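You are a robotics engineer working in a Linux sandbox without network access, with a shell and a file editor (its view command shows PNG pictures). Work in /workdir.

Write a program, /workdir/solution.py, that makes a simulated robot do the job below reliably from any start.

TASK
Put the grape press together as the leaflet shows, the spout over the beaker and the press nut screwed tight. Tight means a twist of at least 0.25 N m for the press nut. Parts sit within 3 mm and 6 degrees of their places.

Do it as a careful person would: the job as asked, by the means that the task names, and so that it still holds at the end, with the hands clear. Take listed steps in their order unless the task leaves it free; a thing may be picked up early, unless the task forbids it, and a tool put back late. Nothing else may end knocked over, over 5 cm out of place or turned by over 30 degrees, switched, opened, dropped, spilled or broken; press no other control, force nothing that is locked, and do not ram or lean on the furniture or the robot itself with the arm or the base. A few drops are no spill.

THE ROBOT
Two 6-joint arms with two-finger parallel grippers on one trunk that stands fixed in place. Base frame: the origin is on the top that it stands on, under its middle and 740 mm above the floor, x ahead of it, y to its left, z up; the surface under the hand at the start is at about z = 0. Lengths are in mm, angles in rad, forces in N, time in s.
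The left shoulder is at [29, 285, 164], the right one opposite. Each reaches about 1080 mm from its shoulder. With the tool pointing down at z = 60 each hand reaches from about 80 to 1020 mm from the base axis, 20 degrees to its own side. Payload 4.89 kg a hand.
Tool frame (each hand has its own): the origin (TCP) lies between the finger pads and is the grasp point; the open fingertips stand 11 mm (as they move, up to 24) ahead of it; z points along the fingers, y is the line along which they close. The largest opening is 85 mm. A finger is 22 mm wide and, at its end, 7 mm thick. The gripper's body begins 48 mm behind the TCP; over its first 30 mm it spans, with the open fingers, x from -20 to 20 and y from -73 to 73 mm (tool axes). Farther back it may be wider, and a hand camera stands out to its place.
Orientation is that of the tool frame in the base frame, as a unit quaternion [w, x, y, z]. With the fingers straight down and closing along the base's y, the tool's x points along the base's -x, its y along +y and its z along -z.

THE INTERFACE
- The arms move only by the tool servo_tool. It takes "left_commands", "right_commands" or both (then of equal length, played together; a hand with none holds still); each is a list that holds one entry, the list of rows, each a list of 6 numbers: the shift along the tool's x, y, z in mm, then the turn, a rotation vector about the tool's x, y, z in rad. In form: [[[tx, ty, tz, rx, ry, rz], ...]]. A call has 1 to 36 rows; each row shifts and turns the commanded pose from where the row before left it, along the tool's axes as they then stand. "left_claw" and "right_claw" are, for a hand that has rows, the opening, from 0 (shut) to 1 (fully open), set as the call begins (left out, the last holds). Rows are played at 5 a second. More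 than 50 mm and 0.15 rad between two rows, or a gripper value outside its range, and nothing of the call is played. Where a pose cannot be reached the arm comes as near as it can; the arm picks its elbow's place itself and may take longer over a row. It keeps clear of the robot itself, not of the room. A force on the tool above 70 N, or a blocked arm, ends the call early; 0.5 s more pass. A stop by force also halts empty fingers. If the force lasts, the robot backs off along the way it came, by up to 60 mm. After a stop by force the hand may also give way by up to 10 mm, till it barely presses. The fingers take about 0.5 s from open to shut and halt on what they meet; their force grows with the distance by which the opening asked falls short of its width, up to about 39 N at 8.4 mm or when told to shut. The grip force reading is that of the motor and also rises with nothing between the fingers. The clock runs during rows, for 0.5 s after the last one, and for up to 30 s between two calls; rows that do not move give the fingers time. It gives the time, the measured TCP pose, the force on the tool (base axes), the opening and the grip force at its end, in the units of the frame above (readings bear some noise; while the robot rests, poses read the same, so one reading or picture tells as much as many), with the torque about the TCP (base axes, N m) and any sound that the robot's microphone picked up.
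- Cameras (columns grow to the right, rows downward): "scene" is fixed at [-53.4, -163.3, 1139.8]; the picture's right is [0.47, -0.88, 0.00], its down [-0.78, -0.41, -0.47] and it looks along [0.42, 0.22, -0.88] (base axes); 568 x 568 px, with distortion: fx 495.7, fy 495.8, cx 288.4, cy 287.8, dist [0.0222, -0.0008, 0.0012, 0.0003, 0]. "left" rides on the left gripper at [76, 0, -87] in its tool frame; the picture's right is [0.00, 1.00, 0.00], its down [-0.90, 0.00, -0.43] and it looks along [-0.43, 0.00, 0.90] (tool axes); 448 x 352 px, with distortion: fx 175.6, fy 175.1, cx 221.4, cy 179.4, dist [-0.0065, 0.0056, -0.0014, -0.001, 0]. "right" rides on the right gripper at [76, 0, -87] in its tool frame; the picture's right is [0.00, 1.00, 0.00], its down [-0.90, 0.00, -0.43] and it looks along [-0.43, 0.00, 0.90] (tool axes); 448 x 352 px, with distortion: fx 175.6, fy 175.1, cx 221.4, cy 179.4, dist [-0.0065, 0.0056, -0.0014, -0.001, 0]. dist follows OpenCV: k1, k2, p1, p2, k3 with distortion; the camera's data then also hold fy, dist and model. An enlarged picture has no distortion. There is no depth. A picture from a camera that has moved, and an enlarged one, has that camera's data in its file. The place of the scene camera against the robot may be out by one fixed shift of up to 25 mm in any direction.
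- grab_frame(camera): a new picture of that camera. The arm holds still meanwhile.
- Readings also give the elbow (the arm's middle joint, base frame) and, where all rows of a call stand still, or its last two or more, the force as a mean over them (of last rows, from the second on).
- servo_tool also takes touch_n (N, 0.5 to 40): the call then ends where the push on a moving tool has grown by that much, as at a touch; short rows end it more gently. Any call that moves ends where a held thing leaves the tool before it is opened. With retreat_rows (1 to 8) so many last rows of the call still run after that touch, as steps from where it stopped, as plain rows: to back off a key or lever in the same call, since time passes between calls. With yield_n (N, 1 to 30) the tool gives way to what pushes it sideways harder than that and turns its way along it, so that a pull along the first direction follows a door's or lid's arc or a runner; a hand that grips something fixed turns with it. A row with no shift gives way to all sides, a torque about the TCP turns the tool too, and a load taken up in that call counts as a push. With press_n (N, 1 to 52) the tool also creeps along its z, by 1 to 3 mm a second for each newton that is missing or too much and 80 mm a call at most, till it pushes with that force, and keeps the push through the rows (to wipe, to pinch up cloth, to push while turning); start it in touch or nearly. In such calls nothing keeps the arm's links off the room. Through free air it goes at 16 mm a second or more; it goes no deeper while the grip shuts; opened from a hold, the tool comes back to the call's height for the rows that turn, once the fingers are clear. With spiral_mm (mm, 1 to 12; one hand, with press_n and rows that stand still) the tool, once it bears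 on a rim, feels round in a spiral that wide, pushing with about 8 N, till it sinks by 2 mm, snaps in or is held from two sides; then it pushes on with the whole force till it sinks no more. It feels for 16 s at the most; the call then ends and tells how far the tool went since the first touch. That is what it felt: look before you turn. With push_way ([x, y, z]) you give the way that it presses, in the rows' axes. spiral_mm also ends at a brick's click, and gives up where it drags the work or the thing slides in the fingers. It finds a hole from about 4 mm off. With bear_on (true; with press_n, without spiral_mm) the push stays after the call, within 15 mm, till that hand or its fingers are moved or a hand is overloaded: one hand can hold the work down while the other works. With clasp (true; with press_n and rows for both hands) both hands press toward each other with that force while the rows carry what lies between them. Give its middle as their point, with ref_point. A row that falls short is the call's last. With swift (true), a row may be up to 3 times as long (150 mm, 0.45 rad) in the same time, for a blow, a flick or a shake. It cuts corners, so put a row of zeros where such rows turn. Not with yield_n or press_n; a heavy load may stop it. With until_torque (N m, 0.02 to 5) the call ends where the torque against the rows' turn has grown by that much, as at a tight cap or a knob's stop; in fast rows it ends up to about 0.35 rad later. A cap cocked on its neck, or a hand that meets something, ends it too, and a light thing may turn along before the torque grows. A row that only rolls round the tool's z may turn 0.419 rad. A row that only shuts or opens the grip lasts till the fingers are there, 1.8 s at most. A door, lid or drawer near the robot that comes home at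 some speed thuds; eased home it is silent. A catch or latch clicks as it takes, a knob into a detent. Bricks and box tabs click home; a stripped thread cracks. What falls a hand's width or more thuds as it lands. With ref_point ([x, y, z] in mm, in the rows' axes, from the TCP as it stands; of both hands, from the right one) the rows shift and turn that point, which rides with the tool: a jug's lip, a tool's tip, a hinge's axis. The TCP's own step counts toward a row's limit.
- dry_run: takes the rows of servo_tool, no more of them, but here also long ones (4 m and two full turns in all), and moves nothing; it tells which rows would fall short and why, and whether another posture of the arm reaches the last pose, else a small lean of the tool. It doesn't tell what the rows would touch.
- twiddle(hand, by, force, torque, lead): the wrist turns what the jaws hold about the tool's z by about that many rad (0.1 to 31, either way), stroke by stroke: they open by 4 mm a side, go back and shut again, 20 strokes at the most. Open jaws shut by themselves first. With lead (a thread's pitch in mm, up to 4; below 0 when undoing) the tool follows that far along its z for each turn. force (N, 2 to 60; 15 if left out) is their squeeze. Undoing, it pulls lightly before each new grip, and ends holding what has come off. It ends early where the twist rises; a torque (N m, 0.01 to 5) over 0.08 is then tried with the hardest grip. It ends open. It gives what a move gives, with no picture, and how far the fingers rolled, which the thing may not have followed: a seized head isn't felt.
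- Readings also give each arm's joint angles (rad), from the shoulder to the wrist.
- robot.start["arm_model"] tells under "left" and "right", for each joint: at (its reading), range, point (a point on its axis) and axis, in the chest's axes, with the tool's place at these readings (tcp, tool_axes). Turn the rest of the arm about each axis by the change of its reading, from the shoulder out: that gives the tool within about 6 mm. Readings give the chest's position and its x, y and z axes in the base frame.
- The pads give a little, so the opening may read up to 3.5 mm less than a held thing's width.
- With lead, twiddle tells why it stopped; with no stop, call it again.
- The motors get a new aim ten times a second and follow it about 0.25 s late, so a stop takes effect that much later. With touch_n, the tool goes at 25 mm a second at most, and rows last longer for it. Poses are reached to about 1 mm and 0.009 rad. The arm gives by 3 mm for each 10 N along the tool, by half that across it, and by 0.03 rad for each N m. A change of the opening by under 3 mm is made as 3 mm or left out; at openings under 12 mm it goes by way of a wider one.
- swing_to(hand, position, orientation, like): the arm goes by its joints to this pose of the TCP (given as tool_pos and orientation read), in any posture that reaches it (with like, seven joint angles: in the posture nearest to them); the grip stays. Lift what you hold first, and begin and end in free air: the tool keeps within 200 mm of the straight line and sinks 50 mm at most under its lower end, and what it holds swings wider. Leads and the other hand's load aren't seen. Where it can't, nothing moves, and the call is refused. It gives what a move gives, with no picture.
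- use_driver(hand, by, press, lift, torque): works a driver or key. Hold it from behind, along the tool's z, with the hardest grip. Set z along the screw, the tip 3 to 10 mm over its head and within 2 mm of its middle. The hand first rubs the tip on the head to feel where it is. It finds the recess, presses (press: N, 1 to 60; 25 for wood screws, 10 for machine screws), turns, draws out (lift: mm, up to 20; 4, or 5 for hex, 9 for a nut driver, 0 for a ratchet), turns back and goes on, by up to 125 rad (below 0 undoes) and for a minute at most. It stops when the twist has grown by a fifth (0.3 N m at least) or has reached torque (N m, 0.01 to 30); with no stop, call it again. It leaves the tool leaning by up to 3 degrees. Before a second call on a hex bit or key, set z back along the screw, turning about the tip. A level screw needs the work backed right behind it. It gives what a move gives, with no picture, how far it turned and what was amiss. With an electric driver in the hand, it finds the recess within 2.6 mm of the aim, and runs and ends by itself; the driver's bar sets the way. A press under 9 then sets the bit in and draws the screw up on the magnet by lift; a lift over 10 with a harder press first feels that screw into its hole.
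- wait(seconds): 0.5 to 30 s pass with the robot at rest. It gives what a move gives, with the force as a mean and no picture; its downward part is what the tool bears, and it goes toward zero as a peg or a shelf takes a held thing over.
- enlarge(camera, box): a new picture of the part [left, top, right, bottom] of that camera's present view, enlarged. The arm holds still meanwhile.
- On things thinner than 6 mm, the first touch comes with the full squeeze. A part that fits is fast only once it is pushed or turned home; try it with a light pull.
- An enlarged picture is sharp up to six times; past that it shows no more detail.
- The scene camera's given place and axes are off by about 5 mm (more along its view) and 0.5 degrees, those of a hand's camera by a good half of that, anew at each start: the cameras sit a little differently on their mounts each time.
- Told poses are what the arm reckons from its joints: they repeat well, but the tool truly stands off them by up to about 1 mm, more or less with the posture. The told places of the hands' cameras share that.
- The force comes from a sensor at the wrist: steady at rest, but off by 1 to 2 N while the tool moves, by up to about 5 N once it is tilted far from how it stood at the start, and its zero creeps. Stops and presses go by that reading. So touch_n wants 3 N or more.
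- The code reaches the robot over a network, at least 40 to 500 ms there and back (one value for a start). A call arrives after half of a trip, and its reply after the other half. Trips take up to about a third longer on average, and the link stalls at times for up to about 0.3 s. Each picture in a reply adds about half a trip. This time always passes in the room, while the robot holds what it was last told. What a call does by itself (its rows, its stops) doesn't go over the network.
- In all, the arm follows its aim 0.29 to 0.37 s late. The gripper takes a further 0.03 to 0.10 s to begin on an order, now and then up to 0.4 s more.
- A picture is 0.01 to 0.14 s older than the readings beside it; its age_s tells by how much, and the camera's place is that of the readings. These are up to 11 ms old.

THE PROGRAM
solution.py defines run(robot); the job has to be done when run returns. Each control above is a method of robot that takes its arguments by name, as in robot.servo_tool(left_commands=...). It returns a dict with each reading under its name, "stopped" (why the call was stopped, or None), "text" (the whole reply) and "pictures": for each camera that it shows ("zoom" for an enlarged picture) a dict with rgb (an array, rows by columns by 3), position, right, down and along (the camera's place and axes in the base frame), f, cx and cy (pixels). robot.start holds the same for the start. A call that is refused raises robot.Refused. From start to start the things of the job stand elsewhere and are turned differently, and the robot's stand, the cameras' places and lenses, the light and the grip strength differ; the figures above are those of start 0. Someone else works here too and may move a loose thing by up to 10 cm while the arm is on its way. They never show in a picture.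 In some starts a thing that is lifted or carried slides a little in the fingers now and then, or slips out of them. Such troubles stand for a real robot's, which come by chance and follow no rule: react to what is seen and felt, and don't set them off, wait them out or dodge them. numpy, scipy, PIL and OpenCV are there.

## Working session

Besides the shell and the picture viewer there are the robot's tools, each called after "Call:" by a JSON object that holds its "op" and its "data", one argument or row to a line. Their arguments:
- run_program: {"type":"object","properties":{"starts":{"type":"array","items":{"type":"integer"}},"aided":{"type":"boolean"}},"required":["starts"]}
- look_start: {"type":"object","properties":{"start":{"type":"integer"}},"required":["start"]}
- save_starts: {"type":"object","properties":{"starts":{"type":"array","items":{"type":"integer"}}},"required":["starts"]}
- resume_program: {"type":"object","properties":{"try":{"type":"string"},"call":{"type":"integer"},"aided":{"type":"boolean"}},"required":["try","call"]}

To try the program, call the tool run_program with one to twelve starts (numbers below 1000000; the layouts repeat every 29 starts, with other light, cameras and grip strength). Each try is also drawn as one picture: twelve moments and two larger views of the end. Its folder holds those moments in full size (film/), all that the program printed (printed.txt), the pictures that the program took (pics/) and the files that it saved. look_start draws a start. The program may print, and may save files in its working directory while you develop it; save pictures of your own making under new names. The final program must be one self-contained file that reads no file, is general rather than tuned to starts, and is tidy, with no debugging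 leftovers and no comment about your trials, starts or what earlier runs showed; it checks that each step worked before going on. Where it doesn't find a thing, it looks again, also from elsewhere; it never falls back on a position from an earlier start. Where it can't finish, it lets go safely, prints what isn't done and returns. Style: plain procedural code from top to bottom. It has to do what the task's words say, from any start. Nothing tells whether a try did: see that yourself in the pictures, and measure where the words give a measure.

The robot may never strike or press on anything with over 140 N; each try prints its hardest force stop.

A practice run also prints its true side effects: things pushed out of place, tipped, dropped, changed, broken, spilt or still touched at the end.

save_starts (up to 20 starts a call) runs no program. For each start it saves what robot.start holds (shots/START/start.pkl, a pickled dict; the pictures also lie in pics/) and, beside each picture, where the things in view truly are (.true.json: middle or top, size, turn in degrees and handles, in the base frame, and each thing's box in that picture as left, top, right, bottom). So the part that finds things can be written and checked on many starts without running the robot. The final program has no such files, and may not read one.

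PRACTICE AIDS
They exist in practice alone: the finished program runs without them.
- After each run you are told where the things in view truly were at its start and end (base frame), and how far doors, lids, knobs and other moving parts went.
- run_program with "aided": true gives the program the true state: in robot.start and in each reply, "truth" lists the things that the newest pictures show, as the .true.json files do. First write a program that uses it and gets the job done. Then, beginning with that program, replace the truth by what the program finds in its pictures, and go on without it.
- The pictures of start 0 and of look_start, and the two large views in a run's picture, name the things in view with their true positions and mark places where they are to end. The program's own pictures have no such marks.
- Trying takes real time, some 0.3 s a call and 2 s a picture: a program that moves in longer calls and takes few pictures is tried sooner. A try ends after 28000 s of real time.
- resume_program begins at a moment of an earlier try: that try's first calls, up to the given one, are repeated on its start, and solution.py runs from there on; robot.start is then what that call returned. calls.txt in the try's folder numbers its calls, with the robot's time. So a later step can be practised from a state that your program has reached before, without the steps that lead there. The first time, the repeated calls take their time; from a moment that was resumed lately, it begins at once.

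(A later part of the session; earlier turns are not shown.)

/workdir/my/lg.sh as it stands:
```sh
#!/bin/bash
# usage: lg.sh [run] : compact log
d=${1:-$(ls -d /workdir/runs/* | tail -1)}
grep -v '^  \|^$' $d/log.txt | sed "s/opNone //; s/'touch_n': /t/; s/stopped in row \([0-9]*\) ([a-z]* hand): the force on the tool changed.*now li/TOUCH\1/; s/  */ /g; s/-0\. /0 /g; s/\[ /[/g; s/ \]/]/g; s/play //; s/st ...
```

```bash
cd /workdir; sed -n 1,330p src/e_job.py
```

```text
# ---------------------------------------------------------------- gripping

def grips(point, width, reach, leans=(0.0,), spins=(0,), cants=(0.0,), cost=0.0):
    """Grips at a point of a part, with its width there and how far the pads reach past the point.

    The tool leans about the line along which it closes, is canted across that, and spins about the part's axis.
    """
    return [{"grip": turn(z=np.radians(spin)) @ shift(*point) @ turn(x=cant) @ turn(y=lean) @ DOWN
             @ shift(z=reach - fingertip(width)), "width": width, "reach": reach, "cost": cost}
            for lean in leans for spin in spins for cant in cants]


def both_ways(*angles):
    return [way * angle for angle in angles for way in (1, -1)]


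def corner_grips(width, spin, depth, cost):
    """Grips on a lying stave, with which a corner of the pads comes this far past its middle."""
    return [each for z in (82, 65, 45, 20) for lean in both_ways(0.5, 0.7, 0.85, 1.0, 1.25, 1.57)
            for each in grips((np.sign(lean) * (11 * np.cos(lean) - depth), 0, z - 11 * abs(np.sin(lean))),
                              width, 0, (lean,), (spin,), cost=cost)]


# The grips that take a part to its seat. The pan is not gripped near its spout.
GRIPS = {
    "beaker": grips((0, 0, 46), 52, 26, (0, *both_ways(0.3, 0.6, 1.1))),
    "pan": [each for y in (78, -78) for each in grips((0, y, 25), 3.3, 17.5, spins=range(0, 360, 36))
            if each["grip"][0, 3] < 60],
    "strainer": grips((0, 0, 17), 24, 7.7, (-0.7, 0.96)),
    "stave": grips((0, 0, 100), 9, 11),
    "hoop": [each for y in (55, -55) for each in grips((0, y, 18), 18, 11, (0.5, 0.65, 0.8, -0.5))],
    "plate": grips((0, 0, 55), 32, 12),
    "block": grips((0, 0, 22), 50, 14, (0, *both_ways(0.25, 0.45))),
    "washer": grips((0, 0, 5), 40, 4.4) + [each for way in (1, -1)
                                           for each in grips((-4 * way, 0, 5), 40, 3, (0.3 * way, 0.55 * way))],
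    "nut": grips((0, 0, 24), 30, 14, (0, *both_ways(0.45, 0.9)), (0, 25, -25)),
}

# Grips that only serve to bring an awkwardly lying part to a better place.
STOPGAPS = {
    "beaker": grips((0, 0, 25), 52, 8, both_ways(0.5, 0.9, 1.3)),
    "pan": [],
    "strainer": grips((0, 0, 17), 24, 9, (0, *both_ways(0.35))),
    "stave": grips((0, 0, 100), 9, 11, (0, *both_ways(0.3))) + grips((0, 0, 100), 26, 12, (0, *both_ways(0.3)), (90,))
    + corner_grips(26, 90, 3, 1.0) + corner_grips(26, 90, 9, 0.3) + corner_grips(9, 0, -6, 1.5) + corner_grips(9, 0, 6, 0.3),
    "hoop": [each for y in (55, -55) for each in grips((0, y, 18), 18, 11, (0, 0.25, -0.25, 1.0, -0.8))],
    "plate": grips((0, 0, 55), 32, 16, both_ways(0.4, 0.8)) + grips((0, 0, 40), 32, 8, both_ways(1.3, 1.57)),
    "block": grips((0, 0, 22), 50, 12, both_ways(0.65, 0.85, 1.05)) + grips((0, 0, 11), 50, 6, both_ways(1.2, 1.57)),
    "washer": [each for way in (1, -1) for each in grips((-4 * way, 0, 5), 40, 2, (0.8 * way,))],
    "nut": [each for x in (32, -32) for each in grips((x, 0, 21), 10, 11, (0, *both_ways(0.4)))
            + grips((x, 0, 15.6), 10, 4, (0, *both_ways(0.3)), cants=both_ways(0.6, 0.95, 1.2, 2.85))]
    + grips((0, 0, 12), 24, -5, (0, *both_ways(0.3)), cants=both_ways(1.45, 1.57, 1.7), cost=1)
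    + grips((0, 0, 12), 24, 4, (0, *both_ways(0.5)), cants=both_ways(1.57)),
}


def way_up(tool):
    """The way that leads up between the pads."""
    return unit([0, 0, 1] - tool[2, 1] * tool[:3, 1])


def count_alike(pose, others):
    return sum(apart(pose, other) < 25 and angle_between(pose, other) < 0.33 for other in others)


def slant_of(tool):
    return np.pi - tilt_of(tool)


def reach_cost(hand, tool):
    return length(place_of(tool) - STATE["shoulder"][hand]) / 300


def cost_of(hand, tool, held, maps):
    """How awkward a pose of the tool is: 0 with plenty of room, 20 and more where it would hit something."""
    if slant_of(tool) > 1.27 or (effort := strain(hand, tool)) > MOST_STRAIN:
        return 20.0
    points = hand_points(hand, tool, held)
    where = cells(points)
    beyond = points[points[:, 2] < UNKNOWN_TOP, 0].max(initial=0.0) - max(tool[0, 3] + 25, WORK_DEPTH)
    return (sum(cost for heights, cost in maps if (points[:, 2] < heights[where]).any()) + 3 * effort
            + max(0.0, beyond) / 40 + abs(roll_of(hand, tool)) / 10 + 2 * count_alike(tool, STATE["tried"]))


def spare_seats(name, pose, grip, heights):
    """Poses in which a part may be set aside on a mat with a grip, each with a cost.

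    It goes upright, or so nearly upright that it settles on its foot, or else on its side. The nut's bar stays level.
    """
    seats, axis = [], unit(np.cross(grip[:3, 2], (0, 0, -1)) + 0.001 * grip[:3, 1])
    axis = np.sign(axis) * [1, 0, 0] if name == "nut" else axis
    tilts = [(0.0, 0.0), (1.57, 4.7) if name == "stave" else (0.35, 1.0)]
    tilts += [(min(tilt_of(pose), 2.0), 10.0)] * (name != "stave" and tilt_of(pose) > 1)
    for tilt, cost in tilts:
        lying = turn(*tilt * axis)
        lying = shift(*-middle_of(name, lying)[:2], -moved(lying, BODIES[name])[:, 2].min()) @ lying
        for (room, spot), angle in itertools.product(STATE["clear"]["left"] + STATE["clear"]["right"], AROUND[::2]):
            seat = spot @ turn(z=np.radians(angle)) @ lying
            if heights[cells(moved(seat, BODIES[name][::7]))].max() < MAT_TOP + 3:
                seats.append((cost + 60 / room + apart(spot, pose) / 400, seat))
    return seats


def moves_for(hand, name, pose, seat):
    """The ways for a hand to take a part, each with its cost and with the seats that suit it best.

    They lead to the part's seat on the stand or, if seat is None, to a spare one.
    """
    press, things, direct = fitted_parts(STATE["stand"][hand]), loose_things((name, pose)), seat is not None
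    heights = height_map(press + things)
    taking = margin_maps(heights, ground_map(moved(pose, BODIES[name])[:, 2].min()))
    putting = margin_maps(height_map(things) if direct and name != "beaker" else heights, MAT_TOP)
    poses = [pose] + [end_for_end(name, pose)] * (name in REVERSIBLE)
    poses = [each @ turn(z=np.radians(angle)) for each in poses for angle in SAME_TURNS.get(name, AROUND)]
    moves = []
    for way in GRIPS[name] if direct else STOPGAPS[name]:
        grip, fingers = way["grip"], finger_points(way["width"] + LEEWAY[name][0])
        takes = [(cost, each) for each in poses if (cost := cost_of(hand, each @ grip, fingers, taking)) < 20]
        if not takes:
            continue
        if direct:
            ends = [(0.0, STATE["stand"][hand] @ seat @ turn(z=np.radians(angle))) for angle in SEAT_TURNS.get(name, AROUND)]
        else:
            ends = spare_seats(name, pose, grip, heights)
        ends = [(cost + cost_of(hand, end @ grip, fingers, putting) + 2 * slant_of(end @ grip), end) for cost, end in ends]
        seats = []
        for cost, end in sorted(ends, key=lambda each: each[0]):
            if cost < 20 and len(seats) < 3 and all(angle_between(end, other) + apart(end, other) / 100 > 0.6 for _, other in seats):
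                seats.append((cost, end))
        for cost, lying in takes if seats else []:
            cost += way["cost"] + seats[0][0] + reach_cost(hand, lying @ grip)
            moves.append({**way, "cost": cost if direct else cost + 4 + slant_of(lying @ grip) ** 2, "hand": hand, "name": name,
                          "pose": lying, "direct": direct, "seats": [end for _, end in seats]})
    return moves


def pushing_poses(point, way):
    """Poses of the tool, upright and leaning, in which the shut fingertips push along a way against a low point."""
    poses, leans = [], [(0.0, 0.0), *[each for lean in both_ways(0.3, 0.6) for each in ((lean, 0.0), (0.0, lean))]]
    for spin, lean in itertools.product(np.arctan2(way[1], way[0]) + np.arange(4) * np.pi / 2, leans):
        pose = turn(z=spin) @ turn(*lean) @ DOWN
        tips = moved(pose, finger_points(0))
        lowest = tips[tips[:, 2] < tips[:, 2].min() + 0.1].mean(0)
        ahead = ((tips[tips[:, 2] < lowest[2] + 5.5] - lowest) @ way).max()
        poses.append(shift(*point - lowest - ahead * way) @ pose)
    return poses


def pushes_for(hand, pose):
    """The ways for a hand to push a flat stave with shut fingers to where there is room to grip it."""
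    def overlap(away):
        core = moved(away @ pose, BODIES["stave"] * [0.6, 1, 0.94] + [0, 0, 3])
        return np.mean(heights[cells(core)] > middle[2])

    middle, along = middle_of("stave", pose), unit(pose[:3, 2] * [1, 1, 0])
    heights = height_map(fitted_parts(STATE["stand"][hand]) + loose_things(("stave", pose)))
    heights = np.maximum(heights, np.where(ground_map(0.0) > middle[2], MAT_TOP, -100.0).astype(np.float32))
    maps, moves = margin_maps(heights, middle[2] - STAVE_SIZE[1] / 2), []
    shut, spread = finger_points(0), finger_points(STAVE_SIZE[0] + LEEWAY["stave"][0])
    # The fingertips go by touch, so they need no margin and may enter a narrow gap.
    shut[shut[:, 2] > 0, :2] *= 0.7
    grips_after = [end @ way["grip"] for way in corner_grips(26, 90, 3, 0.0)[:6]
                   for end in (np.eye(4), end_for_end("stave", np.eye(4)))]
    for half in both_ways(along * STAVE_SIZE[2] / 2, np.cross(along, (0, 0, STAVE_SIZE[0] / 2))):
        tools = pushing_poses(middle - half - [0, 0, 2], unit(half))
        efforts = [cost_of(hand, shift(*-RUN_UP * unit(half)) @ tool, shut, maps) for tool in tools]
        for distance in range(20, 261, 20):
            away = shift(*distance * unit(half))
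            x, y, _ = moved(away, middle)
            if overlap(away) > overlap(np.eye(4)) + 0.01 or x > WORK_DEPTH + 130 or abs(y) > max(400, abs(middle[1])):
                break
            efforts = [max(effort, cost_of(hand, away @ tool, shut, maps)) for effort, tool in zip(efforts, tools)]
            after = min(cost_of(taker, away @ pose @ grip, spread, maps) for taker in HANDS for grip in grips_after)
            moves += [{"cost": 12 + effort + after + slant_of(tool) + distance / 100 + reach_cost(hand, tool), "hand": hand,
                       "name": "stave", "pose": pose, "grip": inverse(pose) @ tool, "width": 0, "direct": False,
                       "seats": [away @ pose]} for effort, tool in zip(efforts, tools) if max(effort, after) < 20]
    return moves


def moves_in_order(name, poses, seat):
    """Yields the ways to take a part that lies in one of these poses, the best first.

    Stopgaps are only worked out where no easy way serves.
    """
    awkward = []
    for pose in [] if seat is None else poses:
        moves = sorted([move for hand in HANDS for move in moves_for(hand, name, pose, seat)], key=lambda move: move["cost"])
        yield from [move for move in moves if move["cost"] < 8]
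        awkward += [move for move in moves if move["cost"] >= 8]
    if name == "stave" and awkward:
        poses = [pose for pose in poses if abs(pose[2, 2]) < 0.98]
    for pose, hand in itertools.product(poses, HANDS):
        awkward += moves_for(hand, name, pose, None)
        if name == "stave" and abs(pose[2, 1]) > 0.93:
            awkward += pushes_for(hand, pose)
    yield from sorted(awkward, key=lambda move: move["cost"])


def plan_move(name, poses, seat):
    """The best of all ways to take a part that a dry run finds in reach, with the seat that it leads to."""
    refused = {hand: [] for hand in HANDS}
    for move in moves_in_order(name, poses, seat):
        hand, grip, tool = move["hand"], move["grip"], move["pose"] @ move["grip"]
        if len(refused[hand]) < 60 and not count_alike(tool, refused[hand]):
            park(other_hand(hand))
            way = route(hand, tool_pose(hand), shift(*HOVER * way_up(tool)) @ tool)
            way += [shift(-5, y, -3) @ tool for y in (-5, 5)]
            for end in move["seats"] if in_reach(hand, way) else []:
                put, room = end @ grip, 18 if name == "stave" else 6
                about = [shift(x, y, 35) @ put for x, y in ((-room, room), (room, 0), (-room, -room))]
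                if in_reach(hand, way + route(hand, tool, put, (name, inverse(grip))) + about):
                    STATE["tried"] += [tool, put]
                    return {**move, "seat": end}
            refused[hand].append(tool)
    raise RuntimeError("neither hand can take it")


def draw_clear(hand, name, pose):
    """Draws a held part out from under the pan or the collar at an arm's foot; gives its new pose."""
    points = moved(pose, BODIES[name])
    eaves = [(shoulder, COLLAR_RADIUS) for shoulder in STATE["shoulder"].values()]
    eaves += [(place_of(STATE["stand"][hand]), PAN_RADIUS)] * bool(points[:, 2].min() < PLATFORM_TOP - 15)
    up = pose[:3, 2] if name != "stave" and tilt_of(pose) < 0.7 else np.array([0.0, 0.0, 1.0])
    for centre, radius in eaves:
        under = radius + 6 - np.linalg.norm((points - centre)[:, :2], axis=1).min()
        if under > 0:
            out = (middle_of(name, pose) - centre) * [1, 1, 0]
            raised, drawn = shift(*2 * up), shift(*under * unit(out - (out @ up) * up))
            go(hand, raised @ tool_pose(hand), drawn @ raised @ tool_pose(hand), step=3.0)
            return drawn @ pose
    return pose


def forget(name, pose):
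    """Strikes a part from the things that lie about."""
    STATE["loose"] = [part for part in STATE["loose"] if not same_thing(part[1:], (name, pose))]
    for staves in ("staves", "strays"):
        STATE[staves] = [stave for stave in STATE[staves] if not same_thing(("stave", stave), (name, pose))]


def push(move):
    """Sets the shut fingertips down behind a flat stave, and pushes it along just above the ground."""
    hand, tool, end = move["hand"], move["pose"] @ move["grip"], move["seat"] @ move["grip"]
    start = shift(*RUN_UP * unit(place_of(tool) - place_of(end))) @ tool
    travel(hand, shift(z=HOVER) @ start, opening=0.0)
    settle(hand, shift(z=15) @ start)
    touched = feel(hand, shift(z=-6) @ start, 2.0, 4.0)
    above = tool_pose(hand)[2, 3] - start[2, 3] + 2.5 if touched else 0.0
    if above > 4.5:
        raise RuntimeError("the fingers found no room behind the stave")
    go(hand, shift(z=above) @ start)
    forget("stave", move["pose"])
    feel(hand, shift(z=above) @ end, 5.0, 12.0)
    go(hand, shift(z=25) @ start @ inverse(tool) @ tool_pose(hand), step=8.0)


def pick_up(move):
    """Takes a part and lifts it clear."""
    hand, name, pose, grip, width, reach = (move[key] for key in ("hand", "name", "pose", "grip", "width", "reach"))
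    opening, up = width + LEEWAY[name][0], way_up(pose @ grip)
    travel(hand, shift(*HOVER * up) @ pose @ grip, opening=opening)
    standing = name == "stave" and tilt_of(pose) < 0.2
    radius, half = SIZES[name][0], SIZES[name][1] / 2
    view = look(hand, moved(pose, (0, 0, 80 if standing else half)), min(radius if standing else max(radius, half), 85) + 20)
    loose = (3, 3, 0.3, 0.01, 0.01, 0.01) if name == "stave" else (3, 3, 0.7, 0.01, 0.01, 0.02)
    pose, score = best_fit(name, [pose], [view], 4, loose, [("bars", STATE["rack"])])
    if score < 0.3:
        raise RuntimeError(f"the {name} is no longer where it was")
    settle(hand, shift(*(max(reach, 9) + 10) * up) @ pose @ grip)
    if feel(hand, pose @ grip, 4.0, 5.0):
        if apart(tool_pose(hand), pose @ grip) > max(4, reach / 2):
            raise RuntimeError(f"the fingers met something beside the {name}")
        # The fingertips come forward as they shut.
        go(hand, shift(*(fingertip(width) - fingertip(opening) + 0.5) * up) @ tool_pose(hand))
        grip = inverse(pose) @ tool_pose(hand)
    set_opening(hand, 0.0)
    if not max(width - 5, 1.5) < opening_of(hand) < width + 3:
        raise RuntimeError(f"the fingers missed the {name}")
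    forget(name, pose)
    STATE["load"], STATE["taken"] = (name, inverse(grip)), pose
    STATE["taken"] = draw_clear(hand, name, pose)
    go(hand, shift(*25 * up) @ tool_pose(hand), step=8.0)


def in_hand(hand):
    """Measures the part between the fingers, where it may have slid. Gives its pose in the tool frame, and the view."""
    (name, held), tool = STATE["load"], tool_pose(hand)
    radius, half = SIZES[name][0], SIZES[name][1] / 2
    view = look(hand, moved(tool @ held, (0, 0, half)), min(np.hypot(radius, half), 85) + 12)
    down, by_rim = -tool[2, :3], name in ("pan", "hoop")
    sags = [angle * unit(np.cross(place_of(held), down)) for angle in np.arange(0, 0.21, 0.05)] if by_rim else [np.zeros(3)]
    flat = name == "stave" and held[2, 2] < -0.99
    loose = (2, 0.3, 2, 0.004, 0.1, 0.002) if flat else (2, 2, 4, 0.1, 0.1, 0.03) if by_rim else (2, 1, 2, 0.03, 0.1, 0.03)

    def fit(slides, asides, swings):
        guesses = [turned_about(shift(*(slide * down + [aside, 0, 0])) @ held, (0, 0, 18), sag + [0, swing, 0])
                   for slide, aside, swing, sag in itertools.product(slides, asides, swings, sags)]
        return best_fit(name, guesses, [{**view, "tool": np.eye(4)}], 0, loose)

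    pose, score = fit((0, 3, 6), (0, -2, 2), (0,))
    if score < 0.7:
        wide_pose, wide_score = fit((0, 4, 8), (0, -4, 4), np.arange(-0.5, 0.51, 0.1))
        if wide_score > max(score + 0.08, 0.55):
            pose, score = wide_pose, wide_score
    if score < 0.42:
        raise RuntimeError(f"the {name} is not seen in the fingers")
    if name != "stave" and (length(pose[:3, 2] - held[:3, 2]) > 0.25 or (not by_rim and apart(pose, held) > 10)):
        raise RuntimeError(f"the {name} has turned or slid in the fingers")
    return pose, view


# ---------------------------------------------------------------- putting in place

def socket_seat(hand, seat, view, stave):
    """A stave's seat corrected by a new sight of the pan, which has some play on the stand."""
    others = fitted_parts(STATE["stand"][hand])
    _, known = others.pop([name for name, _ in others].index("pan"))
    guesses, loose = [known @ turn(z=angle) for angle in (0, -0.02, 0.02)], (0.5, 0.5, 0.2, 0.001, 0.001, 0.02)
    pose, score = best_fit("pan", guesses, [view], 0, loose, others + [("stave", stave)])
    return pose @ inverse(known) @ seat if score > 0.4 else seat


def lower(hand, seat, entry):
    """Brings the held part down to its seat; entry is the height above that at which it meets its guide."""
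    def height():
        return tool_pose(hand)[2, 3] - seated[2, 3]

    name, held = STATE["load"]
    goal, slack = entry - 12 if entry > 20 else 0.0, 6.5 if name in ("hoop", "washer") else 2.5
    hover = shift(z=entry + 12 + (25 if name in ("pan", "hoop") else 0))
```

```bash
cd /workdir; sed -n 331,620p src/e_job.py; cat src/z_dev.py
```

```text
    if name == "stave":
        # Outside of the ring, the stave's foot is not hidden by its neighbours.
        hover = shift(*15 * unit((seat - STATE["stand"][hand])[:2, 3])) @ hover
    for _ in range(3):
        travel(hand, hover @ seat @ inverse(held))
        pose, view = in_hand(hand)
        if view["tool"][2, 2] < -0.95 and not stand_is_there(hand, [(name, view["tool"] @ pose)]):
            raise RuntimeError("the stand has moved")
        seated = (socket_seat(hand, seat, view, view["tool"] @ pose) if name == "stave" else seat) @ inverse(pose)
        # The plate has to drop its last bit, as the palm would meet the spindle.
        lowest = max(0.0, PALM_LIMIT - seated[2, 3]) if name == "plate" else 0.0
        settle(hand, shift(z=entry + 4) @ seated)
        feel(hand, shift(z=goal - 3) @ seated, 2.0, 5.0)
        if height() > goal + slack:
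            play(hand, [STILL], press_n=8, spiral_mm=4, push_way=[float(way) for way in -tool_pose(hand)[2, :3]])
            seated = shift(z=-height()) @ tool_pose(hand)
        if goal + slack > height() > lowest + 6:
            feel(hand, shift(z=lowest or 5) @ seated, 10.0, 10.0)
        if goal and not lowest and height() < 8:
            feel(hand, shift(z=-4) @ seated, 1.5, 4.0)
        if height() < lowest + slack:
            return
        if feel(hand, shift(z=entry + 12 - height()) @ tool_pose(hand), 5.0, 10.0):
            STATE["load"] = None
            break
    raise RuntimeError(f"the {name} would not go on")


def set_down(hand, pose):
    """Lowers the held part toward a pose until it is felt to rest."""
    tool = pose @ inverse(STATE["load"][1])
    travel(hand, shift(z=40) @ tool)
    settle(hand, shift(z=22) @ tool)
    feel(hand, shift(z=-6) @ tool, 2.5, 4.0)


def let_go(hand, name):
    if STATE["load"]:
        STATE["load"], STATE["released"] = None, place_of(tool_pose(hand))
    if STATE["reply"][hand + "_gripper_force"] > 5:
        set_opening(hand, opening_of(hand) + LEEWAY[name][1])
    tool = shift(*30 * way_up(tool_pose(hand))) @ tool_pose(hand)
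    go(hand, tool, step=8.0)
    if tool[2, 3] < VIEW_HEIGHT + 30:
        play(hand, rows_through(hand, [shift(z=max(VIEW_HEIGHT - tool[2, 3], 10)) @ tool], 40.0) + [STILL])


def make_move(move, entry=0.0):
    if move["direct"]:
        pick_up(move)
        lower(move["hand"], move["seat"], entry)
    elif move["width"]:
        pick_up(move)
        set_down(move["hand"], move["seat"])
    else:
        push(move)
    if move["name"] == "stave" and not move["direct"]:
        STATE["strays"].append(move["seat"])
    let_go(move["hand"], move["name"])


def recover(hand, name):
    """After a trouble: puts a part that is still held back where it was taken, and raises the hand."""
    try:
        if STATE["load"]:
            set_opening(hand, 0.0)
            if opening_of(hand) > 1.5:
                set_down(hand, STATE["taken"])
    except TROUBLES as trouble:
        print(f"{name}: {trouble}")
    try:
        let_go(hand, name)
    except TROUBLES as trouble:
        print(f"{name}: {trouble}")


def look_at_seat(hand, name, seat, slant=0.3):
    """Measures from two sides what is on a part's seat. Gives the pose that fits best, and its support.

    Both poses are in the stand's frame.
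    """
    middle, radius = moved(seat, (0, 0, SIZES[name][1] * 0.7)), min(SIZES[name][0], 95) + 15
    views = [look_down_on(hand, moved(STATE["stand"][hand], middle), radius, slant=slant)]
    if not stand_is_there(hand):
        measure_stand()
        views = [look_down_on(hand, moved(STATE["stand"][hand], middle), radius, slant=slant)]
    stand = STATE["stand"][hand]
    views.append(look_down_on(hand, moved(stand, middle), radius, views, slant=slant))
    others = fitted_parts(stand)
    if name == "stave":
        guesses = [stand @ seat @ turn(x, y) for x in (0, 0.025, -0.025, 0.05, -0.05) for y in (0, 0.02, -0.02)]
        pose, score = best_fit(name, guesses, views, 0, (0.9, 0.9, 2, 0.003, 0.003, 0.02), others, keep=4)
    else:
        turns = {"nut": range(0, 180, 6), "pan": range(-18, 18, 3)}.get(name, [0])
        guesses, loose = [stand @ seat @ turn(z=np.radians(angle)) for angle in turns], (2, 2, 3, 0.03, 0.03, 0.05)
        pose, score = best_fit(name, guesses, views, 3, loose, others)
        if name == "pan":
            pose, score = best_fit(name, [red_way(views[0], pose, SOCKET_ANGLES, SPOUT)], views, 0, loose, others)
    return inverse(stand) @ pose, score


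def sits(name, pose, seat):
    """Whether a part is on its seat. A stave is judged by its foot, as it has some play until the hoop is on."""
    if name == "stave":
        return apart(pose, seat) < 4 and angle_between(pose, seat) < np.radians(7)
    middle = shift(z=SIZES[name][1] / 2)
    angle = angle_between(pose, seat) if name == "pan" else tilt_of(inverse(seat) @ pose)
    return apart(pose @ middle, seat @ middle) < 2.8 and angle < np.radians(5)


def seat_of(name, number):
    """A part's seat in the stand's frame, and the height above it at which the part meets its guide."""
    if name == "beaker":
        return shift(RECESS_X, 0, RECESS_FLOOR), 5.0
    if name == "stave":
        pan = dict(STATE["fitted"])["pan"]
        socket = turn(z=heading_of(pan) + SOCKET_ANGLES[number]) @ shift(SOCKET_RADIUS, 0, SOCKET_FLOOR)
        return shift(*pan[:2, 3]) @ socket @ turn(z=np.pi / 2), 16.0
    height = SEAT_HEIGHTS[name] + number * SIZES[name][1]
    return shift(z=height) @ turn(z=np.pi), 15.0 if name == "hoop" else SPINDLE_TOP - height


def part_on_seat(hand, name, seat, felt):
    """The pose in the stand's frame of a part that is on or near its seat, or None. In doubt, it looks twice."""
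    for slant in (0.3, 0.5):
        pose, score = look_at_seat(hand, name, seat, slant)
        there = score > (0.4 if felt or name == "stave" else 0.62)
        if (there and sits(name, pose, seat)) or (not felt and score < 0.3):
            break
    return pose if there else None


def fit_part(name, number):
    """Finds a part, takes it, puts it on its seat and checks it there; tries anew if it is not there."""
    hand = "left" if name in ("beaker", "pan", "hoop", "washer", "nut") else "right"
    (seat, entry), felt, STATE["tried"] = seat_of(name, number), False, []
    for attempt in range(14):
        try:
            found = part_on_seat(hand, name, seat, felt) if attempt else None
            if found is not None and sits(name, found, seat):
                STATE["fitted"].append((name, found))
                return hand
            if found is not None:
                poses = [STATE["stand"][hand] @ found]
            else:
                poses = find_staves(attempt > 0) if name == "stave" else [find_part(name, hand)]
            move = plan_move(name, poses, seat)
            hand, felt = move["hand"], False
            make_move(move, entry)
            felt = move["direct"]
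        except TROUBLES as trouble:
            print(f"{name}: {trouble}")
            felt = False
            recover(hand, name)
    raise RuntimeError(f"the {name} could not be put in its place")


# ---------------------------------------------------------------- screwing

NUT_GRIP = GRIPS["nut"][0]["grip"]


def twist_on(hand):
    """The torque with which the hand turns something clockwise, seen from above."""
    return float(STATE["reply"][hand + "_moment"][2])


def turn_nut(hand, nut):
    """Grips the nut's hub and turns it by half turns, then in small steps, until the twist is there."""
    width, coming = GRIPS["nut"][0]["width"], LEEWAY["nut"][0]
    axis = place_of(STATE["stand"][hand])[:2]
    grips = [shift(*axis, nut[2, 3]) @ turn(z=heading_of(nut) + end) @ NUT_GRIP for end in (0, np.pi)]
    tool = min(grips, key=lambda grip: abs(roll_of(hand, grip) + 0.5))
    travel(hand, shift(z=20) @ tool, opening=width + coming)
    zero, near = twist_on(hand), False
    for _ in range(30):
        if feel(hand, tool, 10.0, 6.0):
            raise RuntimeError("the fingers met the nut's bar")
        set_opening(hand, 0.0)
        if abs(opening_of(hand) - width) > 4:
            raise RuntimeError("the fingers missed the nut")
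        while (room := 1.6 - roll_of(hand, tool_pose(hand))) > 0.1:
            if near:
                play(hand, [[0, 0, 0, 0, 0, 0.08], STILL, STILL])
                if twist_on(hand) - zero > NUT_TWIST:
                    return
                near = twist_on(hand) - zero > 0.12
            else:
                count = int(np.ceil(room / 0.27))
                stopped = play(hand, [[0, 0, 0, 0, 0, room / count]] * count, press_n=4, until_torque=0.15)
                near = stopped is not None or twist_on(hand) - zero > 0.12
        here = tool_pose(hand)
        tool = tool_at(hand, (*axis, here[2, 3]), roll=roll_of(hand, here) - np.pi)
        back = [[0, 0, 0, 0, 0, -np.pi / 8]] * 8
        if play(hand, [STILL] * 3 + [[0, 0, -20, 0, 0, 0], STILL] + back, width + coming):
            raise RuntimeError("the hand could not turn back")
    raise RuntimeError("the nut does not get tight")


def tighten_nut(hand):
    """Screws the nut down on the washer, and checks that it has got there."""
    (_, nut), seat = STATE["fitted"].pop(), shift(z=NUT_TIGHT_HEIGHT)
    for _ in range(3):
        try:
            turn_nut(hand, STATE["stand"][hand] @ nut)
            tight = True
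        except TROUBLES as trouble:
            print(f"nut: {trouble}")
            tight = False
        above = tool_pose(hand)[2, 3] - NUT_GRIP[2, 3] - NUT_TIGHT_HEIGHT
        let_go(hand, "nut")
        nut, score = look_at_seat(hand, "nut", shift(z=np.clip(above - 3, 0, 12)) @ seat)
        if tight and score > 0.4 and sits("nut", nut, seat):
            return
    raise RuntimeError("the nut could not be screwed tight")


# ---------------------------------------------------------------- the job

def clear_beside_stand(hand):
    """Sets aside a part that lies on its side next to the stand, where the press would later leave no room to grip."""
    for _ in range(4):
        view, taker = survey_side(hand, 370, 330), hand
        seen = [(name, *spots(LOOKS[name], view, press_bodies(hand, board=True), 1)[0]) for name in LOOKS if name != "stand"]
        try:
            for name, score, rough in seen:
                if score > 0.5 and apart(rough, STATE["stand"][hand]) < 160:
                    pose, score = measure(hand, name, rough)
                    if score > 0.55 and tilt_of(pose) > 1:
                        move = plan_move(name, [pose], None)
                        taker = move["hand"]
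                        make_move(move)
            return
        except TROUBLES as trouble:
            print(f"{name}: {trouble}")
            recover(taker, name)


def survey():
    """Finds the wall, the stand and the rack, calibrates both hand cameras, and makes room beside the stand."""
    STATE["wall"] = find_wall()
    measure_stand()
    note_colour_cast(overview("right", 370, -330))
    find_rack()
    STATE["released"] = place_of(STATE["rack"])
    for hand in HANDS[::-1]:
        clear_beside_stand(hand)


def do_step(name, number):
    if name == "stand":
        survey()
    elif name == "nut":
        tighten_nut(fit_part(name, number))
    else:
        fit_part(name, number)


def begin(robot):
    start = robot.start
    STATE.update(robot=robot, reply=start, lens=start["pictures"], mount={hand: np.zeros(6) for hand in HANDS},
                 cast={hand: np.zeros(2) for hand in HANDS}, clear={hand: [] for hand in HANDS}, mats={},
                 shoulder={}, wall=NEAREST_WALL, stand={}, fitted=[], loose=[], rack=None, staves=[], strays=[], tried=[],
                 load=None, taken=None, released=None)
    for hand in HANDS:
        STATE["shoulder"][hand] = np.add(start["arm_model"][hand]["point"][0], start["chest position"])


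def run(robot):
    begin(robot)
    to_do = list(STEPS)
    try:
        for hand in HANDS:
            go(hand, shift(z=max(0.0, 400 - tool_pose(hand)[2, 3])) @ tool_pose(hand))
        while to_do:
            do_step(*to_do[0])
            to_do.pop(0)
        print("The press is put together and its nut is tight.")
    except TROUBLES as trouble:
        print(f"Stopped: {trouble}. Not done: {', '.join(name for name, _ in to_do)}.")
    for hand in HANDS:
        try:
            park(hand)
        except TROUBLES as trouble:
            print(f"Not parked: {trouble}.")


# ================================================================ DEV ONLY
import pickle, time, traceback, glob, os
np.set_printoptions(precision=1, suppress=True, linewidth=200)
DEV = {"views": [], "fits": [], "calls": 0, "out": None}
def log(*a):
    _print(f"[{DEV['calls']} t{STATE['reply']['time_s']:.0f}]", *a, file=DEV["out"], flush=True)
def fmt(p): return f"{place_of(p)} rv{np.degrees(turn_of(p))}"
class Spy:
    def __init__(self, robot): self.r = robot; self.start = robot.start; self.Refused = robot.Refused
    def __getattr__(self, name):
        def f(**k):
            DEV["calls"] += 1
            return getattr(self.r, name)(**k)
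        return f
_make_view = make_view
def make_view(hand, picture, tool, opening):
    v = _make_view(hand, picture, tool, opening); v["id"] = len(DEV["views"])
    DEV["views"].append(dict(hand=hand, jpg=cv2.imencode(".png", picture["rgb"])[1], f=picture["f"], cx=picture["cx"], cy=picture["cy"], tool=tool, opening=opening))
    return v
_best_fit = best_fit
def best_fit(name, guesses, views, reach, loose, others=(), **k):
    pose, score = _best_fit(name, guesses, views, reach, loose, others, **k)
    inh = bool((views[0]["tool"] == np.eye(4)).all())
    DEV["fits"].append(dict(name=name, views=[v["id"] for v in views], pose=pose, score=score, others=list(others), inhand=inh, guess=guesses[0], mount=dict(STATE["mount"])))
    d = inverse(guesses[0]) @ pose
    log(f"fit#{len(DEV['fits'])-1} {name}{' inhand' if inh else ''} v{[v['id'] for v in views]} s{score:.2f} {place_of(pose)} tilt{np.degrees(tilt_of(pose)):.1f} d{fmt(d)}")
    return pose, score
_play = play
def play(hand, rows, opening=None, **o):
    s = _play(hand, rows, opening, **o); r = STATE["reply"]
    short = [k + ':' + str(v)[:90] for k, v in r.items() if "reach" in k or "sound" in k or "heard" in k or "micro" in k]
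    if s or (o and o != {"touch_n": 10.0}) or short or (opening is not None and len(rows) == 1) or rows[0][5] == 0.08:
        log(f"play {hand} n{len(rows)} op{opening} {o} -> {place_of(tool_pose(hand))} F{force_on(hand)} M{r[hand+'_moment']} w{opening_of(hand)} g{r[hand+'_gripper_force']}", (s or "")[:110], short or "")
    return s
_go = go
def go(hand, *poses, **k):
    start = tool_pose(hand)
    try: _go(hand, *poses, **k)
    except RuntimeError:
        log("GOFAIL from", fmt(start), "via", [place_of(p) for p in poses], "at", fmt(tool_pose(hand)), STATE["reply"][hand + "_joint angles"], STATE["reply"]["text"][:500].replace("\n", " | "))
        raise
_settle = settle
def settle(hand, pose):
    c = DEV["calls"]; _settle(hand, pose); log(f"settle n{DEV['calls']-c} {place_of(tool_pose(hand)) - place_of(pose)} {1000*turn_of(tool_pose(hand) @ inverse(pose))}")
_plan_move = plan_move
def plan_move(name, poses, seat):
    c = DEV["calls"]; t = time.process_time(); m = _plan_move(name, poses, seat); hand = m["hand"]; a = m["pose"] @ m["grip"]; b = m["seat"] @ m["grip"]
    log(f"plan {hand} {name} {'' if m['direct'] else 'STOPGAP w%d tilt%.1f ' % (m['width'], tilt_of(m['seat']))}c{m['cost']:.1f} dry{DEV['calls']-c} cpu{time.process_time()-t:.1f} at{place_of(a)} z{a[:3,2]} roll{roll_of(hand, a):.1f} strain{strain(hand, a):.1f} put{place_of(b)} z{b[:3,2]} roll{roll_of(hand, b):.1f}")
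    return m
_note = note_loose_parts
def note_loose_parts(hand, view):
    _note(hand, view); log("loose v%d" % view["id"], " ".join(f"{n[:3]}{s:.1f}({p[0,3]:.0f},{p[1,3]:.0f})" for s, n, p in STATE["loose"]))
_do_step = do_step
def do_step(name, number):
    if STEPS.index((name, number)) >= LAST: raise RuntimeError("last step of the test")
    pickle.dump({k: v for k, v in STATE.items() if k not in ("robot", "reply")}, open(f"state_{STEPS.index((name, number))}.pkl", "wb"))
    log(f"=== STEP {STEPS.index((name, number))} {name} {number}")
    r = _do_step(name, number)
    if name == "stand":
        log("wall", STATE["wall"], "rack", fmt(STATE["rack"]))
        for h in HANDS: log(h, fmt(STATE["stand"][h]), STATE["mount"][h] * [1, 1, 1, 1000, 1000, 1000])
    return r
_print = print
def print(*a):
    log("PRINT", *a); _print(*[str(x)[:110] for x in a])
_recover = recover
def recover(hand, name):
    log("RECOVER", hand, name, "load" if STATE["load"] else "", opening_of(hand), place_of(tool_pose(hand)), "from", place_of(STATE["taken"]) if STATE["load"] else None)
    _recover(hand, name)
_sightings = sightings
def sightings(name, hand):
    for hand, rough in _sightings(name, hand):
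        log("sight", name, hand, place_of(rough)); yield hand, rough
_stray_staves = stray_staves
def stray_staves(views, things):
    R = _stray_staves(views, things)
    DEV["fits"].append(dict(name="stave", views=[v["id"] for v in views], pose=R[0][1], score=R[0][0], others=[t for t in things if t[0] in ("stand", "pan", "stave", "bars")], things=things, inhand=False, mount=dict(STATE["mount"])))
    log(f"stray#{len(DEV['fits'])-1} v{[v['id'] for v in views]}", " ".join(f"{s:.2f}{middle_of('stave', p).round()}t{np.degrees(tilt_of(p)):.0f}" for s, p in R)); return R
_support = support
def support(name, pose, view, others=()):
    s = _support(name, pose, view, others); DEV.setdefault("sup", []).append(s); return s
_note_stray = note_stray
def note_stray(middle):
    ok = _note_stray(middle); p = STATE["strays"][-1] if ok else None
    log("stray_near", middle.round(), None if p is None else f"{middle_of('stave', p)} tilt{np.degrees(tilt_of(p)):.0f} wide{p[2,0]:.2f}", "".join(str(int(10 * s)) + " " * (i % 3 == 2) for i, s in enumerate(DEV["sup"][-12:]))); return ok
_take_stock = take_stock
def take_stock():
    v = len(DEV["views"]); _take_stock(); log("count", len(STATE["staves"]), "strays", len(STATE["strays"]), "fitted", [n for n, _ in STATE["fitted"]].count("stave"), "v", v)
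_travel = travel
def travel(hand, end, opening=None):
    load = STATE["load"]
    if load and DEV.get("drop"):
        DEV["drop"] = False
        rows = rows_through(hand, route(hand, tool_pose(hand), end, load), 40.0); k = int(DEV["rng"].integers(1, max(2, 0.6 * len(rows))))
        play(hand, rows[:k]); log("DROP", load[0], "row", k, "of", len(rows), place_of(tool_pose(hand)))
        play(hand, rows[k:k + 2] + [STILL], opening_of(hand) + 14)
        raise RuntimeError("dropped for a test")
    _travel(hand, end, opening)
_fit_part = fit_part
def fit_part(name, number):
    DEV.setdefault("rng", np.random.default_rng(int(STATE["lens"]["left"]["rgb"].sum()) + int(10 * STATE["stand"]["left"][0, 3]) + SEED))
    DEV["drop"] = DEV["rng"].random() < DROPS.get(name, 0)
    return _fit_part(name, number)
_run = run
def run(robot):
    global STEPS
    DEV["out"] = open("log.txt", "w"); t = time.time(); robot = Spy(robot)
    try:
        if RESUME:
            STATE.update(load=None, taken=None, tried=[], strays=[], mats={}, clear={h: [] for h in HANDS}, released=np.array([400., -150, 0])); STATE.update(pickle.loads(RESUME[1])); STATE.update(robot=robot, reply=robot.start)
            if EXP: exec(EXP, globals())
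            for name, number in STEPS[RESUME[0]:LAST]: do_step(name, number)
        else:
            _run(robot)
    except Exception:
        log(traceback.format_exc()[-700:]); _print("EXC", traceback.format_exc()[-200:])
    log("end; real", round(time.time() - t), "s")
    pickle.dump({k: DEV[k] for k in ("views", "fits")}, open("dev.pkl", "wb"))
```

```bash
cd /workdir; ls runs/041_start98; cat my/ev.sh; PAT='.' W=190 my/ev.sh 041 98 16 | head -150
```

```text
calls.txt
dev.pkl
film
film.png
log.txt
pics
printed.txt
solution.py
state_0.pkl
state_1.pkl
state_10.pkl
state_11.pkl
state_12.pkl
state_13.pkl
state_14.pkl
state_15.pkl
state_16.pkl
state_17.pkl
state_2.pkl
state_3.pkl
state_4.pkl
state_5.pkl
state_6.pkl
state_7.pkl
state_8.pkl
state_9.pkl
#!/bin/bash
# usage: ev.sh run start from_step [to_step]
/workdir/my/lg.sh /workdir/runs/$1_start$2 | sed -n "/=== STEP $3 /,/=== STEP ${4:-$(($3+1))} /p" | grep -E "${PAT:-STEP|PRINT|DROP|plan |stray|count|RECOVER|GOFAIL}" | sed 's/ cpu[0-9.]*//; s/ strain0.0//' | cut -c1-${W:-190}
[736 t1417] === STEP 16 block 0
[738 t1422] loose v181 nut3.5(312,302) blo2.4(130,-296) was1.8(190,376)
[738 t1422] sight block right [130.4 -296.3 32.]
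[741 t1425] fit#135 block v[182] s0.90 [140.6 -295.7 13.4] tilt29.7 d[10.2 0.5 -0.6] rv[16.4 -26.6 -61.3]
[744 t1431] fit#136 block v[182, 183] s0.70 [140.8 -295.5 13.2] tilt29.7 d[-0.2 0.1 -0.2] rv[-0.3 -0.5 2.7]
[746 t1431] plan right block STOPGAP w50 tilt0.0 c8.8 dry2 at[132.5 -289.7 39.] z[-0.3 -0.6 -0.7] roll0.2 put[270.4 -195.4 40.6] z[-0.4 -0.8 -0.5] roll-0.2
[749 t1446] fit#137 block v[184] s0.86 [140.8 -295.8 12.4] tilt29.4 d[-0.5 0.1 -0.7] rv[0.4 0 0.3]
[751 t1450] settle n2 [-0.2 0.1 0.3] [-4.2 -1.1 -3.3]
[752 t1452] right n6 {t5.0} -> [132.4 -290.3 38.4] F[-1.2 2. 2.5] w64.3 g0.0 
[753 t1454] right n1 op0.0 {} -> [132.4 -290.2 38.6] F[-1.2 2.2 2.7] w49.3 g30.3 
[755 t1458] right n4 {} -> [125.9 -282.9 159.2] F[-0.8 2.3 0.9] w10.9 g4.4 stopped in row 4 (right hand): the held thing left the tool; the commanded pose is now the measured one 
[755 t1458] GOFAIL from [126.2 -282.9 61.5] rv[42.5 -139.3 41.9] via [array([126.2, -282.9, 159.2])] at [125.9 -282.9 159.2] rv[42.8 -139.3 41.9] [0.686, -0.358, 0.0, 2.351, 1.3, 1.864, 0.19
[755 t1458] PRINT block: the right hand was stopped in row 4 (right hand): the held thing left the tool; the commanded pose is now the measured one
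[755 t1458] RECOVER right block load 10.9 [125.9 -282.9 159.2] from [140.8 -295.8 12.4]
[756 t1459] right n1 op0.0 {} -> [126. -282.9 159.] F[-0.8 2.4 1.3] w0.0 g25.0 
[757 t1460] right n1 op6.0 {} -> [126. -282.9 159.] F[-0.7 2.2 1.3] w6.1 g0.1 
[763 t1468] fit#138 stand v[186] s0.75 [322.1 133.8 -0.1] tilt0.1 d[-0.2 -0.4 -0.2] rv[0 -0.1 0.1]
[766 t1472] fit#139 block v[185, 187] s0.16 [320.7 133.8 149.4] tilt2.9 d[1.7 0.5 -5.7] rv[0.9 -2.8 0]
[768 t1477] loose v188 nut3.5(312,302) was1.8(190,376)
[770 t1480] loose v189 nut3.5(312,302) was1.8(190,376)
[772 t1483] loose v190 nut3.5(312,302) was1.8(190,376) blo1.2(526,239) blo1.2(132,-201)
[772 t1483] sight block right [526.2 239.3 32.]
[776 t1490] fit#140 block v[191] s0.62 [541. 242.2 7.8] tilt91.4 d[14.7 2.9 -6.2] rv[69.9 -70.5 -68.]
[779 t1497] fit#141 block v[191, 192] s0.20 [541. 242.2 5.7] tilt91.4 d[0. -2. 0.] rv[0 0. 0.2]
[779 t1497] sight block right [132.2 -200.7 32.]
[783 t1507] fit#142 block v[193] s0.92 [143.5 -202.1 13.8] tilt34.3 d[11.2 -1.4 -0.2] rv[24.7 -28.1 -80.9]
[786 t1512] fit#143 block v[193, 194] s0.89 [143.5 -202.1 12.] tilt34.3 d[-0.1 -1. -1.5] rv[-0.1 -0.3 25.3]
[788 t1512] plan right block c2.9 dry2 at[125.7 -199.7 34.2] z[0.8 -0.3 -0.6] roll-0.5 strain0.3 put[324.5 136.6 183.5] z[-0.3 -0.3 -0.9] roll0.1
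[791 t1529] fit#144 block v[195] s0.81 [144. -201.8 13.6] tilt34.5 d[-0.7 -1.1 1.1] rv[-0.5 -0.2 0.4]
[794 t1535] settle n3 [-0.5 0.3 -0.2] [3.2 0.4 -5.9]
[795 t1537] right n6 {t5.0} -> [126.1 -200.1 38.3] F[-0.4 -1.4 2.1] w64.3 g0.1 TOUCH6
[797 t1540] right n1 op0.0 {} -> [125. -202.1 41.7] F[-0.5 -1.5 0.7] w50.9 g30.8 
[800 t1547] right n19 {} -> [242.5 -3.2 243.1] F[-0.3 -0.4 0.7] w0.0 g24.5 stopped in row 12 (right hand): the held thing left the tool; the commanded pose is now the measured one ['heard:th
[800 t1547] GOFAIL from [119.7 -209.9 161.5] rv[-142.4 64.2 -82.8] via [array([294. , 85.1, 279.8]), array([323.1, 134.3, 281.])] at [242.5 -3.2 243.1] rv[98. -140. 33.5] [1.025, 0.077, 0.0,
[800 t1547] PRINT block: the right hand was stopped in row 12 (right hand): the held thing left the tool; the commanded pose is now the measured one
[800 t1547] RECOVER right block load 0.0 [242.5 -3.2 243.1] from [144. -201.8 13.6]
[801 t1548] right n1 op0.0 {} -> [242.4 -3.3 243.4] F[-0.9 -0.3 0.7] w0.0 g24.6 
[802 t1550] right n1 op6.0 {} -> [242.4 -3.2 243.4] F[-0.8 -0.3 0.6] w6.1 g0.1 
[808 t1555] fit#145 stand v[197] s0.80 [322.5 134.1 -0.1] tilt0.0 d[0.2 -0.1 -0.2] rv[0. 0. -0.2]
[811 t1560] fit#146 block v[196, 198] s0.16 [320.1 132.1 150.1] tilt4.4 d[2.2 2.3 -5.] rv[0 -4.4 -0.2]
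[813 t1565] loose v199 nut3.5(312,302) was1.8(190,376) blo1.2(526,239)
[813 t1565] sight block right [255.2 -59.7 32.]
[816 t1569] fit#147 block v[200] s0.91 [246.8 -33. 14.4] tilt0.4 d[-8.4 26.7 0.4] rv[0.3 0.1 -1.8]
[819 t1577] fit#148 block v[200, 201] s0.89 [247. -33. 13.4] tilt0.1 d[0.2 0 -1.] rv[-0.4 -0.1 -0.7]
[821 t1577] plan right block c1.5 dry2 at[247. -32.9 42.6] z[0 0 -1.] roll0.1 put[322.3 134.4 184.2] z[0 0 -1.] roll0.1
[824 t1587] fit#149 block v[202] s0.81 [247.5 -33.3 14.4] tilt0.2 d[0.2 -0.6 1.] rv[-0.1 -0.2 0]
[825 t1590] settle n1 [0.2 0.6 0] [-1.5 -0.2 2.5]
[826 t1592] right n6 {t5.0} -> [247. -33.5 43.3] F[-0.8 0.2 1.2] w64.0 g0.1 
[827 t1594] right n1 op0.0 {} -> [247. -33.5 43.6] F[-0.3 -0.3 1.] w49.6 g30.4 
[828 t1596] right n5 {} -> [246.7 -33.8 68.4] F[-0.3 -0.1 0.] w16.0 g3.9 stopped in row 5 (right hand): the held thing left the tool; the commanded pose is now the measured one 
[828 t1596] GOFAIL from [247. -33.5 43.6] rv[65.5 -167.6 0.2] via [array([247. , -33.5, 68.6])] at [246.7 -33.8 68.4] rv[65.5 -167.6 0.2] [0.805, 0.073, 0.0, 2.285, 2.358, 1.573, 0.059] time
[828 t1596] PRINT block: the right hand was stopped in row 5 (right hand): the held thing left the tool; the commanded pose is now the measured one
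[828 t1596] RECOVER right block load 16.0 [246.7 -33.8 68.4] from [247.5 -33.3 14.4]
[829 t1597] right n1 op0.0 {} -> [246.8 -33.7 68.3] F[-0.1 -0.2 0.3] w0.0 g24.6 
[830 t1598] right n1 op6.0 {} -> [246.8 -33.7 68.3] F[-0.2 -0.2 0.3] w6.1 g0.2 
[836 t1605] fit#150 stand v[204] s0.77 [322.4 134.2 -0.2] tilt0.0 d[0.1 -0.1 -0.3] rv[0. 0 -0.2]
[839 t1609] fit#151 block v[203, 205] s0.14 [321.4 133.4 149.1] tilt2.5 d[1. 1. -5.9] rv[1.6 -1.8 -0.2]
[841 t1614] loose v206 nut3.5(312,302) was1.8(190,376) blo1.2(526,239) blo1.1(255,-59)
[841 t1614] sight block right [255. -59.4 32.]
[844 t1619] fit#152 block v[207] s0.91 [247.7 -32.9 13.5] tilt1.3 d[-7.4 26.5 -0.5] rv[1. 0.8 -6.1]
[847 t1627] fit#153 block v[207, 208] s0.40 [249.6 -31. 12.7] tilt7.7 d[1.8 2.1 -0.8] rv[3.2 -7. 48.3]
[847 t1627] sight block right [243. -55.4 40.]
[850 t1634] fit#154 block v[209] s0.90 [248.3 -33.2 14.5] tilt1.5 d[5.3 22.2 0.5] rv[1.4 -0.6 -0.1]
[853 t1640] fit#155 block v[209, 210] s0.88 [248.2 -33.5 13.4] tilt0.3 d[-0.2 -0.4 -1.1] rv[-1.3 -0.3 -65.3]
[855 t1640] plan right block c1.6 dry2 at[248.1 -33.6 42.5] z[0. 0. -1.] roll-0.4 put[322.3 134.4 184.2] z[0 0 -1.] roll-0.4
[858 t1651] fit#156 block v[211] s0.88 [247.8 -33.4 14.3] tilt0.1 d[-0.1 0.4 0.9] rv[0.2 0.2 0.]
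[859 t1654] settle n1 [0.1 0.1 -0.1] [4.1 -2.6 0.6]
[860 t1656] right n6 {t5.0} -> [248.2 -33.4 42.9] F[-0.7 -0.4 0.8] w64.3 g0.0 
[861 t1658] right n1 op0.0 {} -> [248.2 -33.4 43.1] F[-0.4 -0.6 1.1] w49.6 g31.0 
[866 t1666] fit#157 block inhand v[212] s0.93 [0.1 -0.2 29.] tilt179.8 d[-0.1 -0.2 0.1] rv[-0.2 0.1 0.]
[867 t1666] fit#158 stand v[213] s0.84 [322.8 134.7 -0.2] tilt0.1 d[0.5 0.5 -0.2] rv[0 0 -0.]
[870 t1671] settle n3 [-0.1 0.5 0.7] [-5.9 -0.6 -3.9]
[871 t1674] right n10 {t5.0} -> [322.2 134.7 239.1] F[-0.7 -0.3 0.8] w49.6 g30.6 
[873 t1679] right n6 {t4.0} -> [322.3 134.8 184.1] F[-0.1 -0.7 1.7] w49.6 g30.4 TOUCH6
[874 t1680] right n1 op55.6 {} -> [322.2 134.8 184.1] F[-0.6 -0.7 1.4] w55.7 g0.0 
[879 t1684] fit#159 stand v[215] s0.82 [322.9 134.2 -0.3] tilt0.1 d[0.6 0 -0.4] rv[0. -0.1 0]
[882 t1688] fit#160 block v[214, 216] s0.74 [322. 134.9 155.1] tilt0.2 d[0.3 -0.5 0.] rv[-0.1 -0.2 0.]
[882 t1688] === STEP 17 block 1
```

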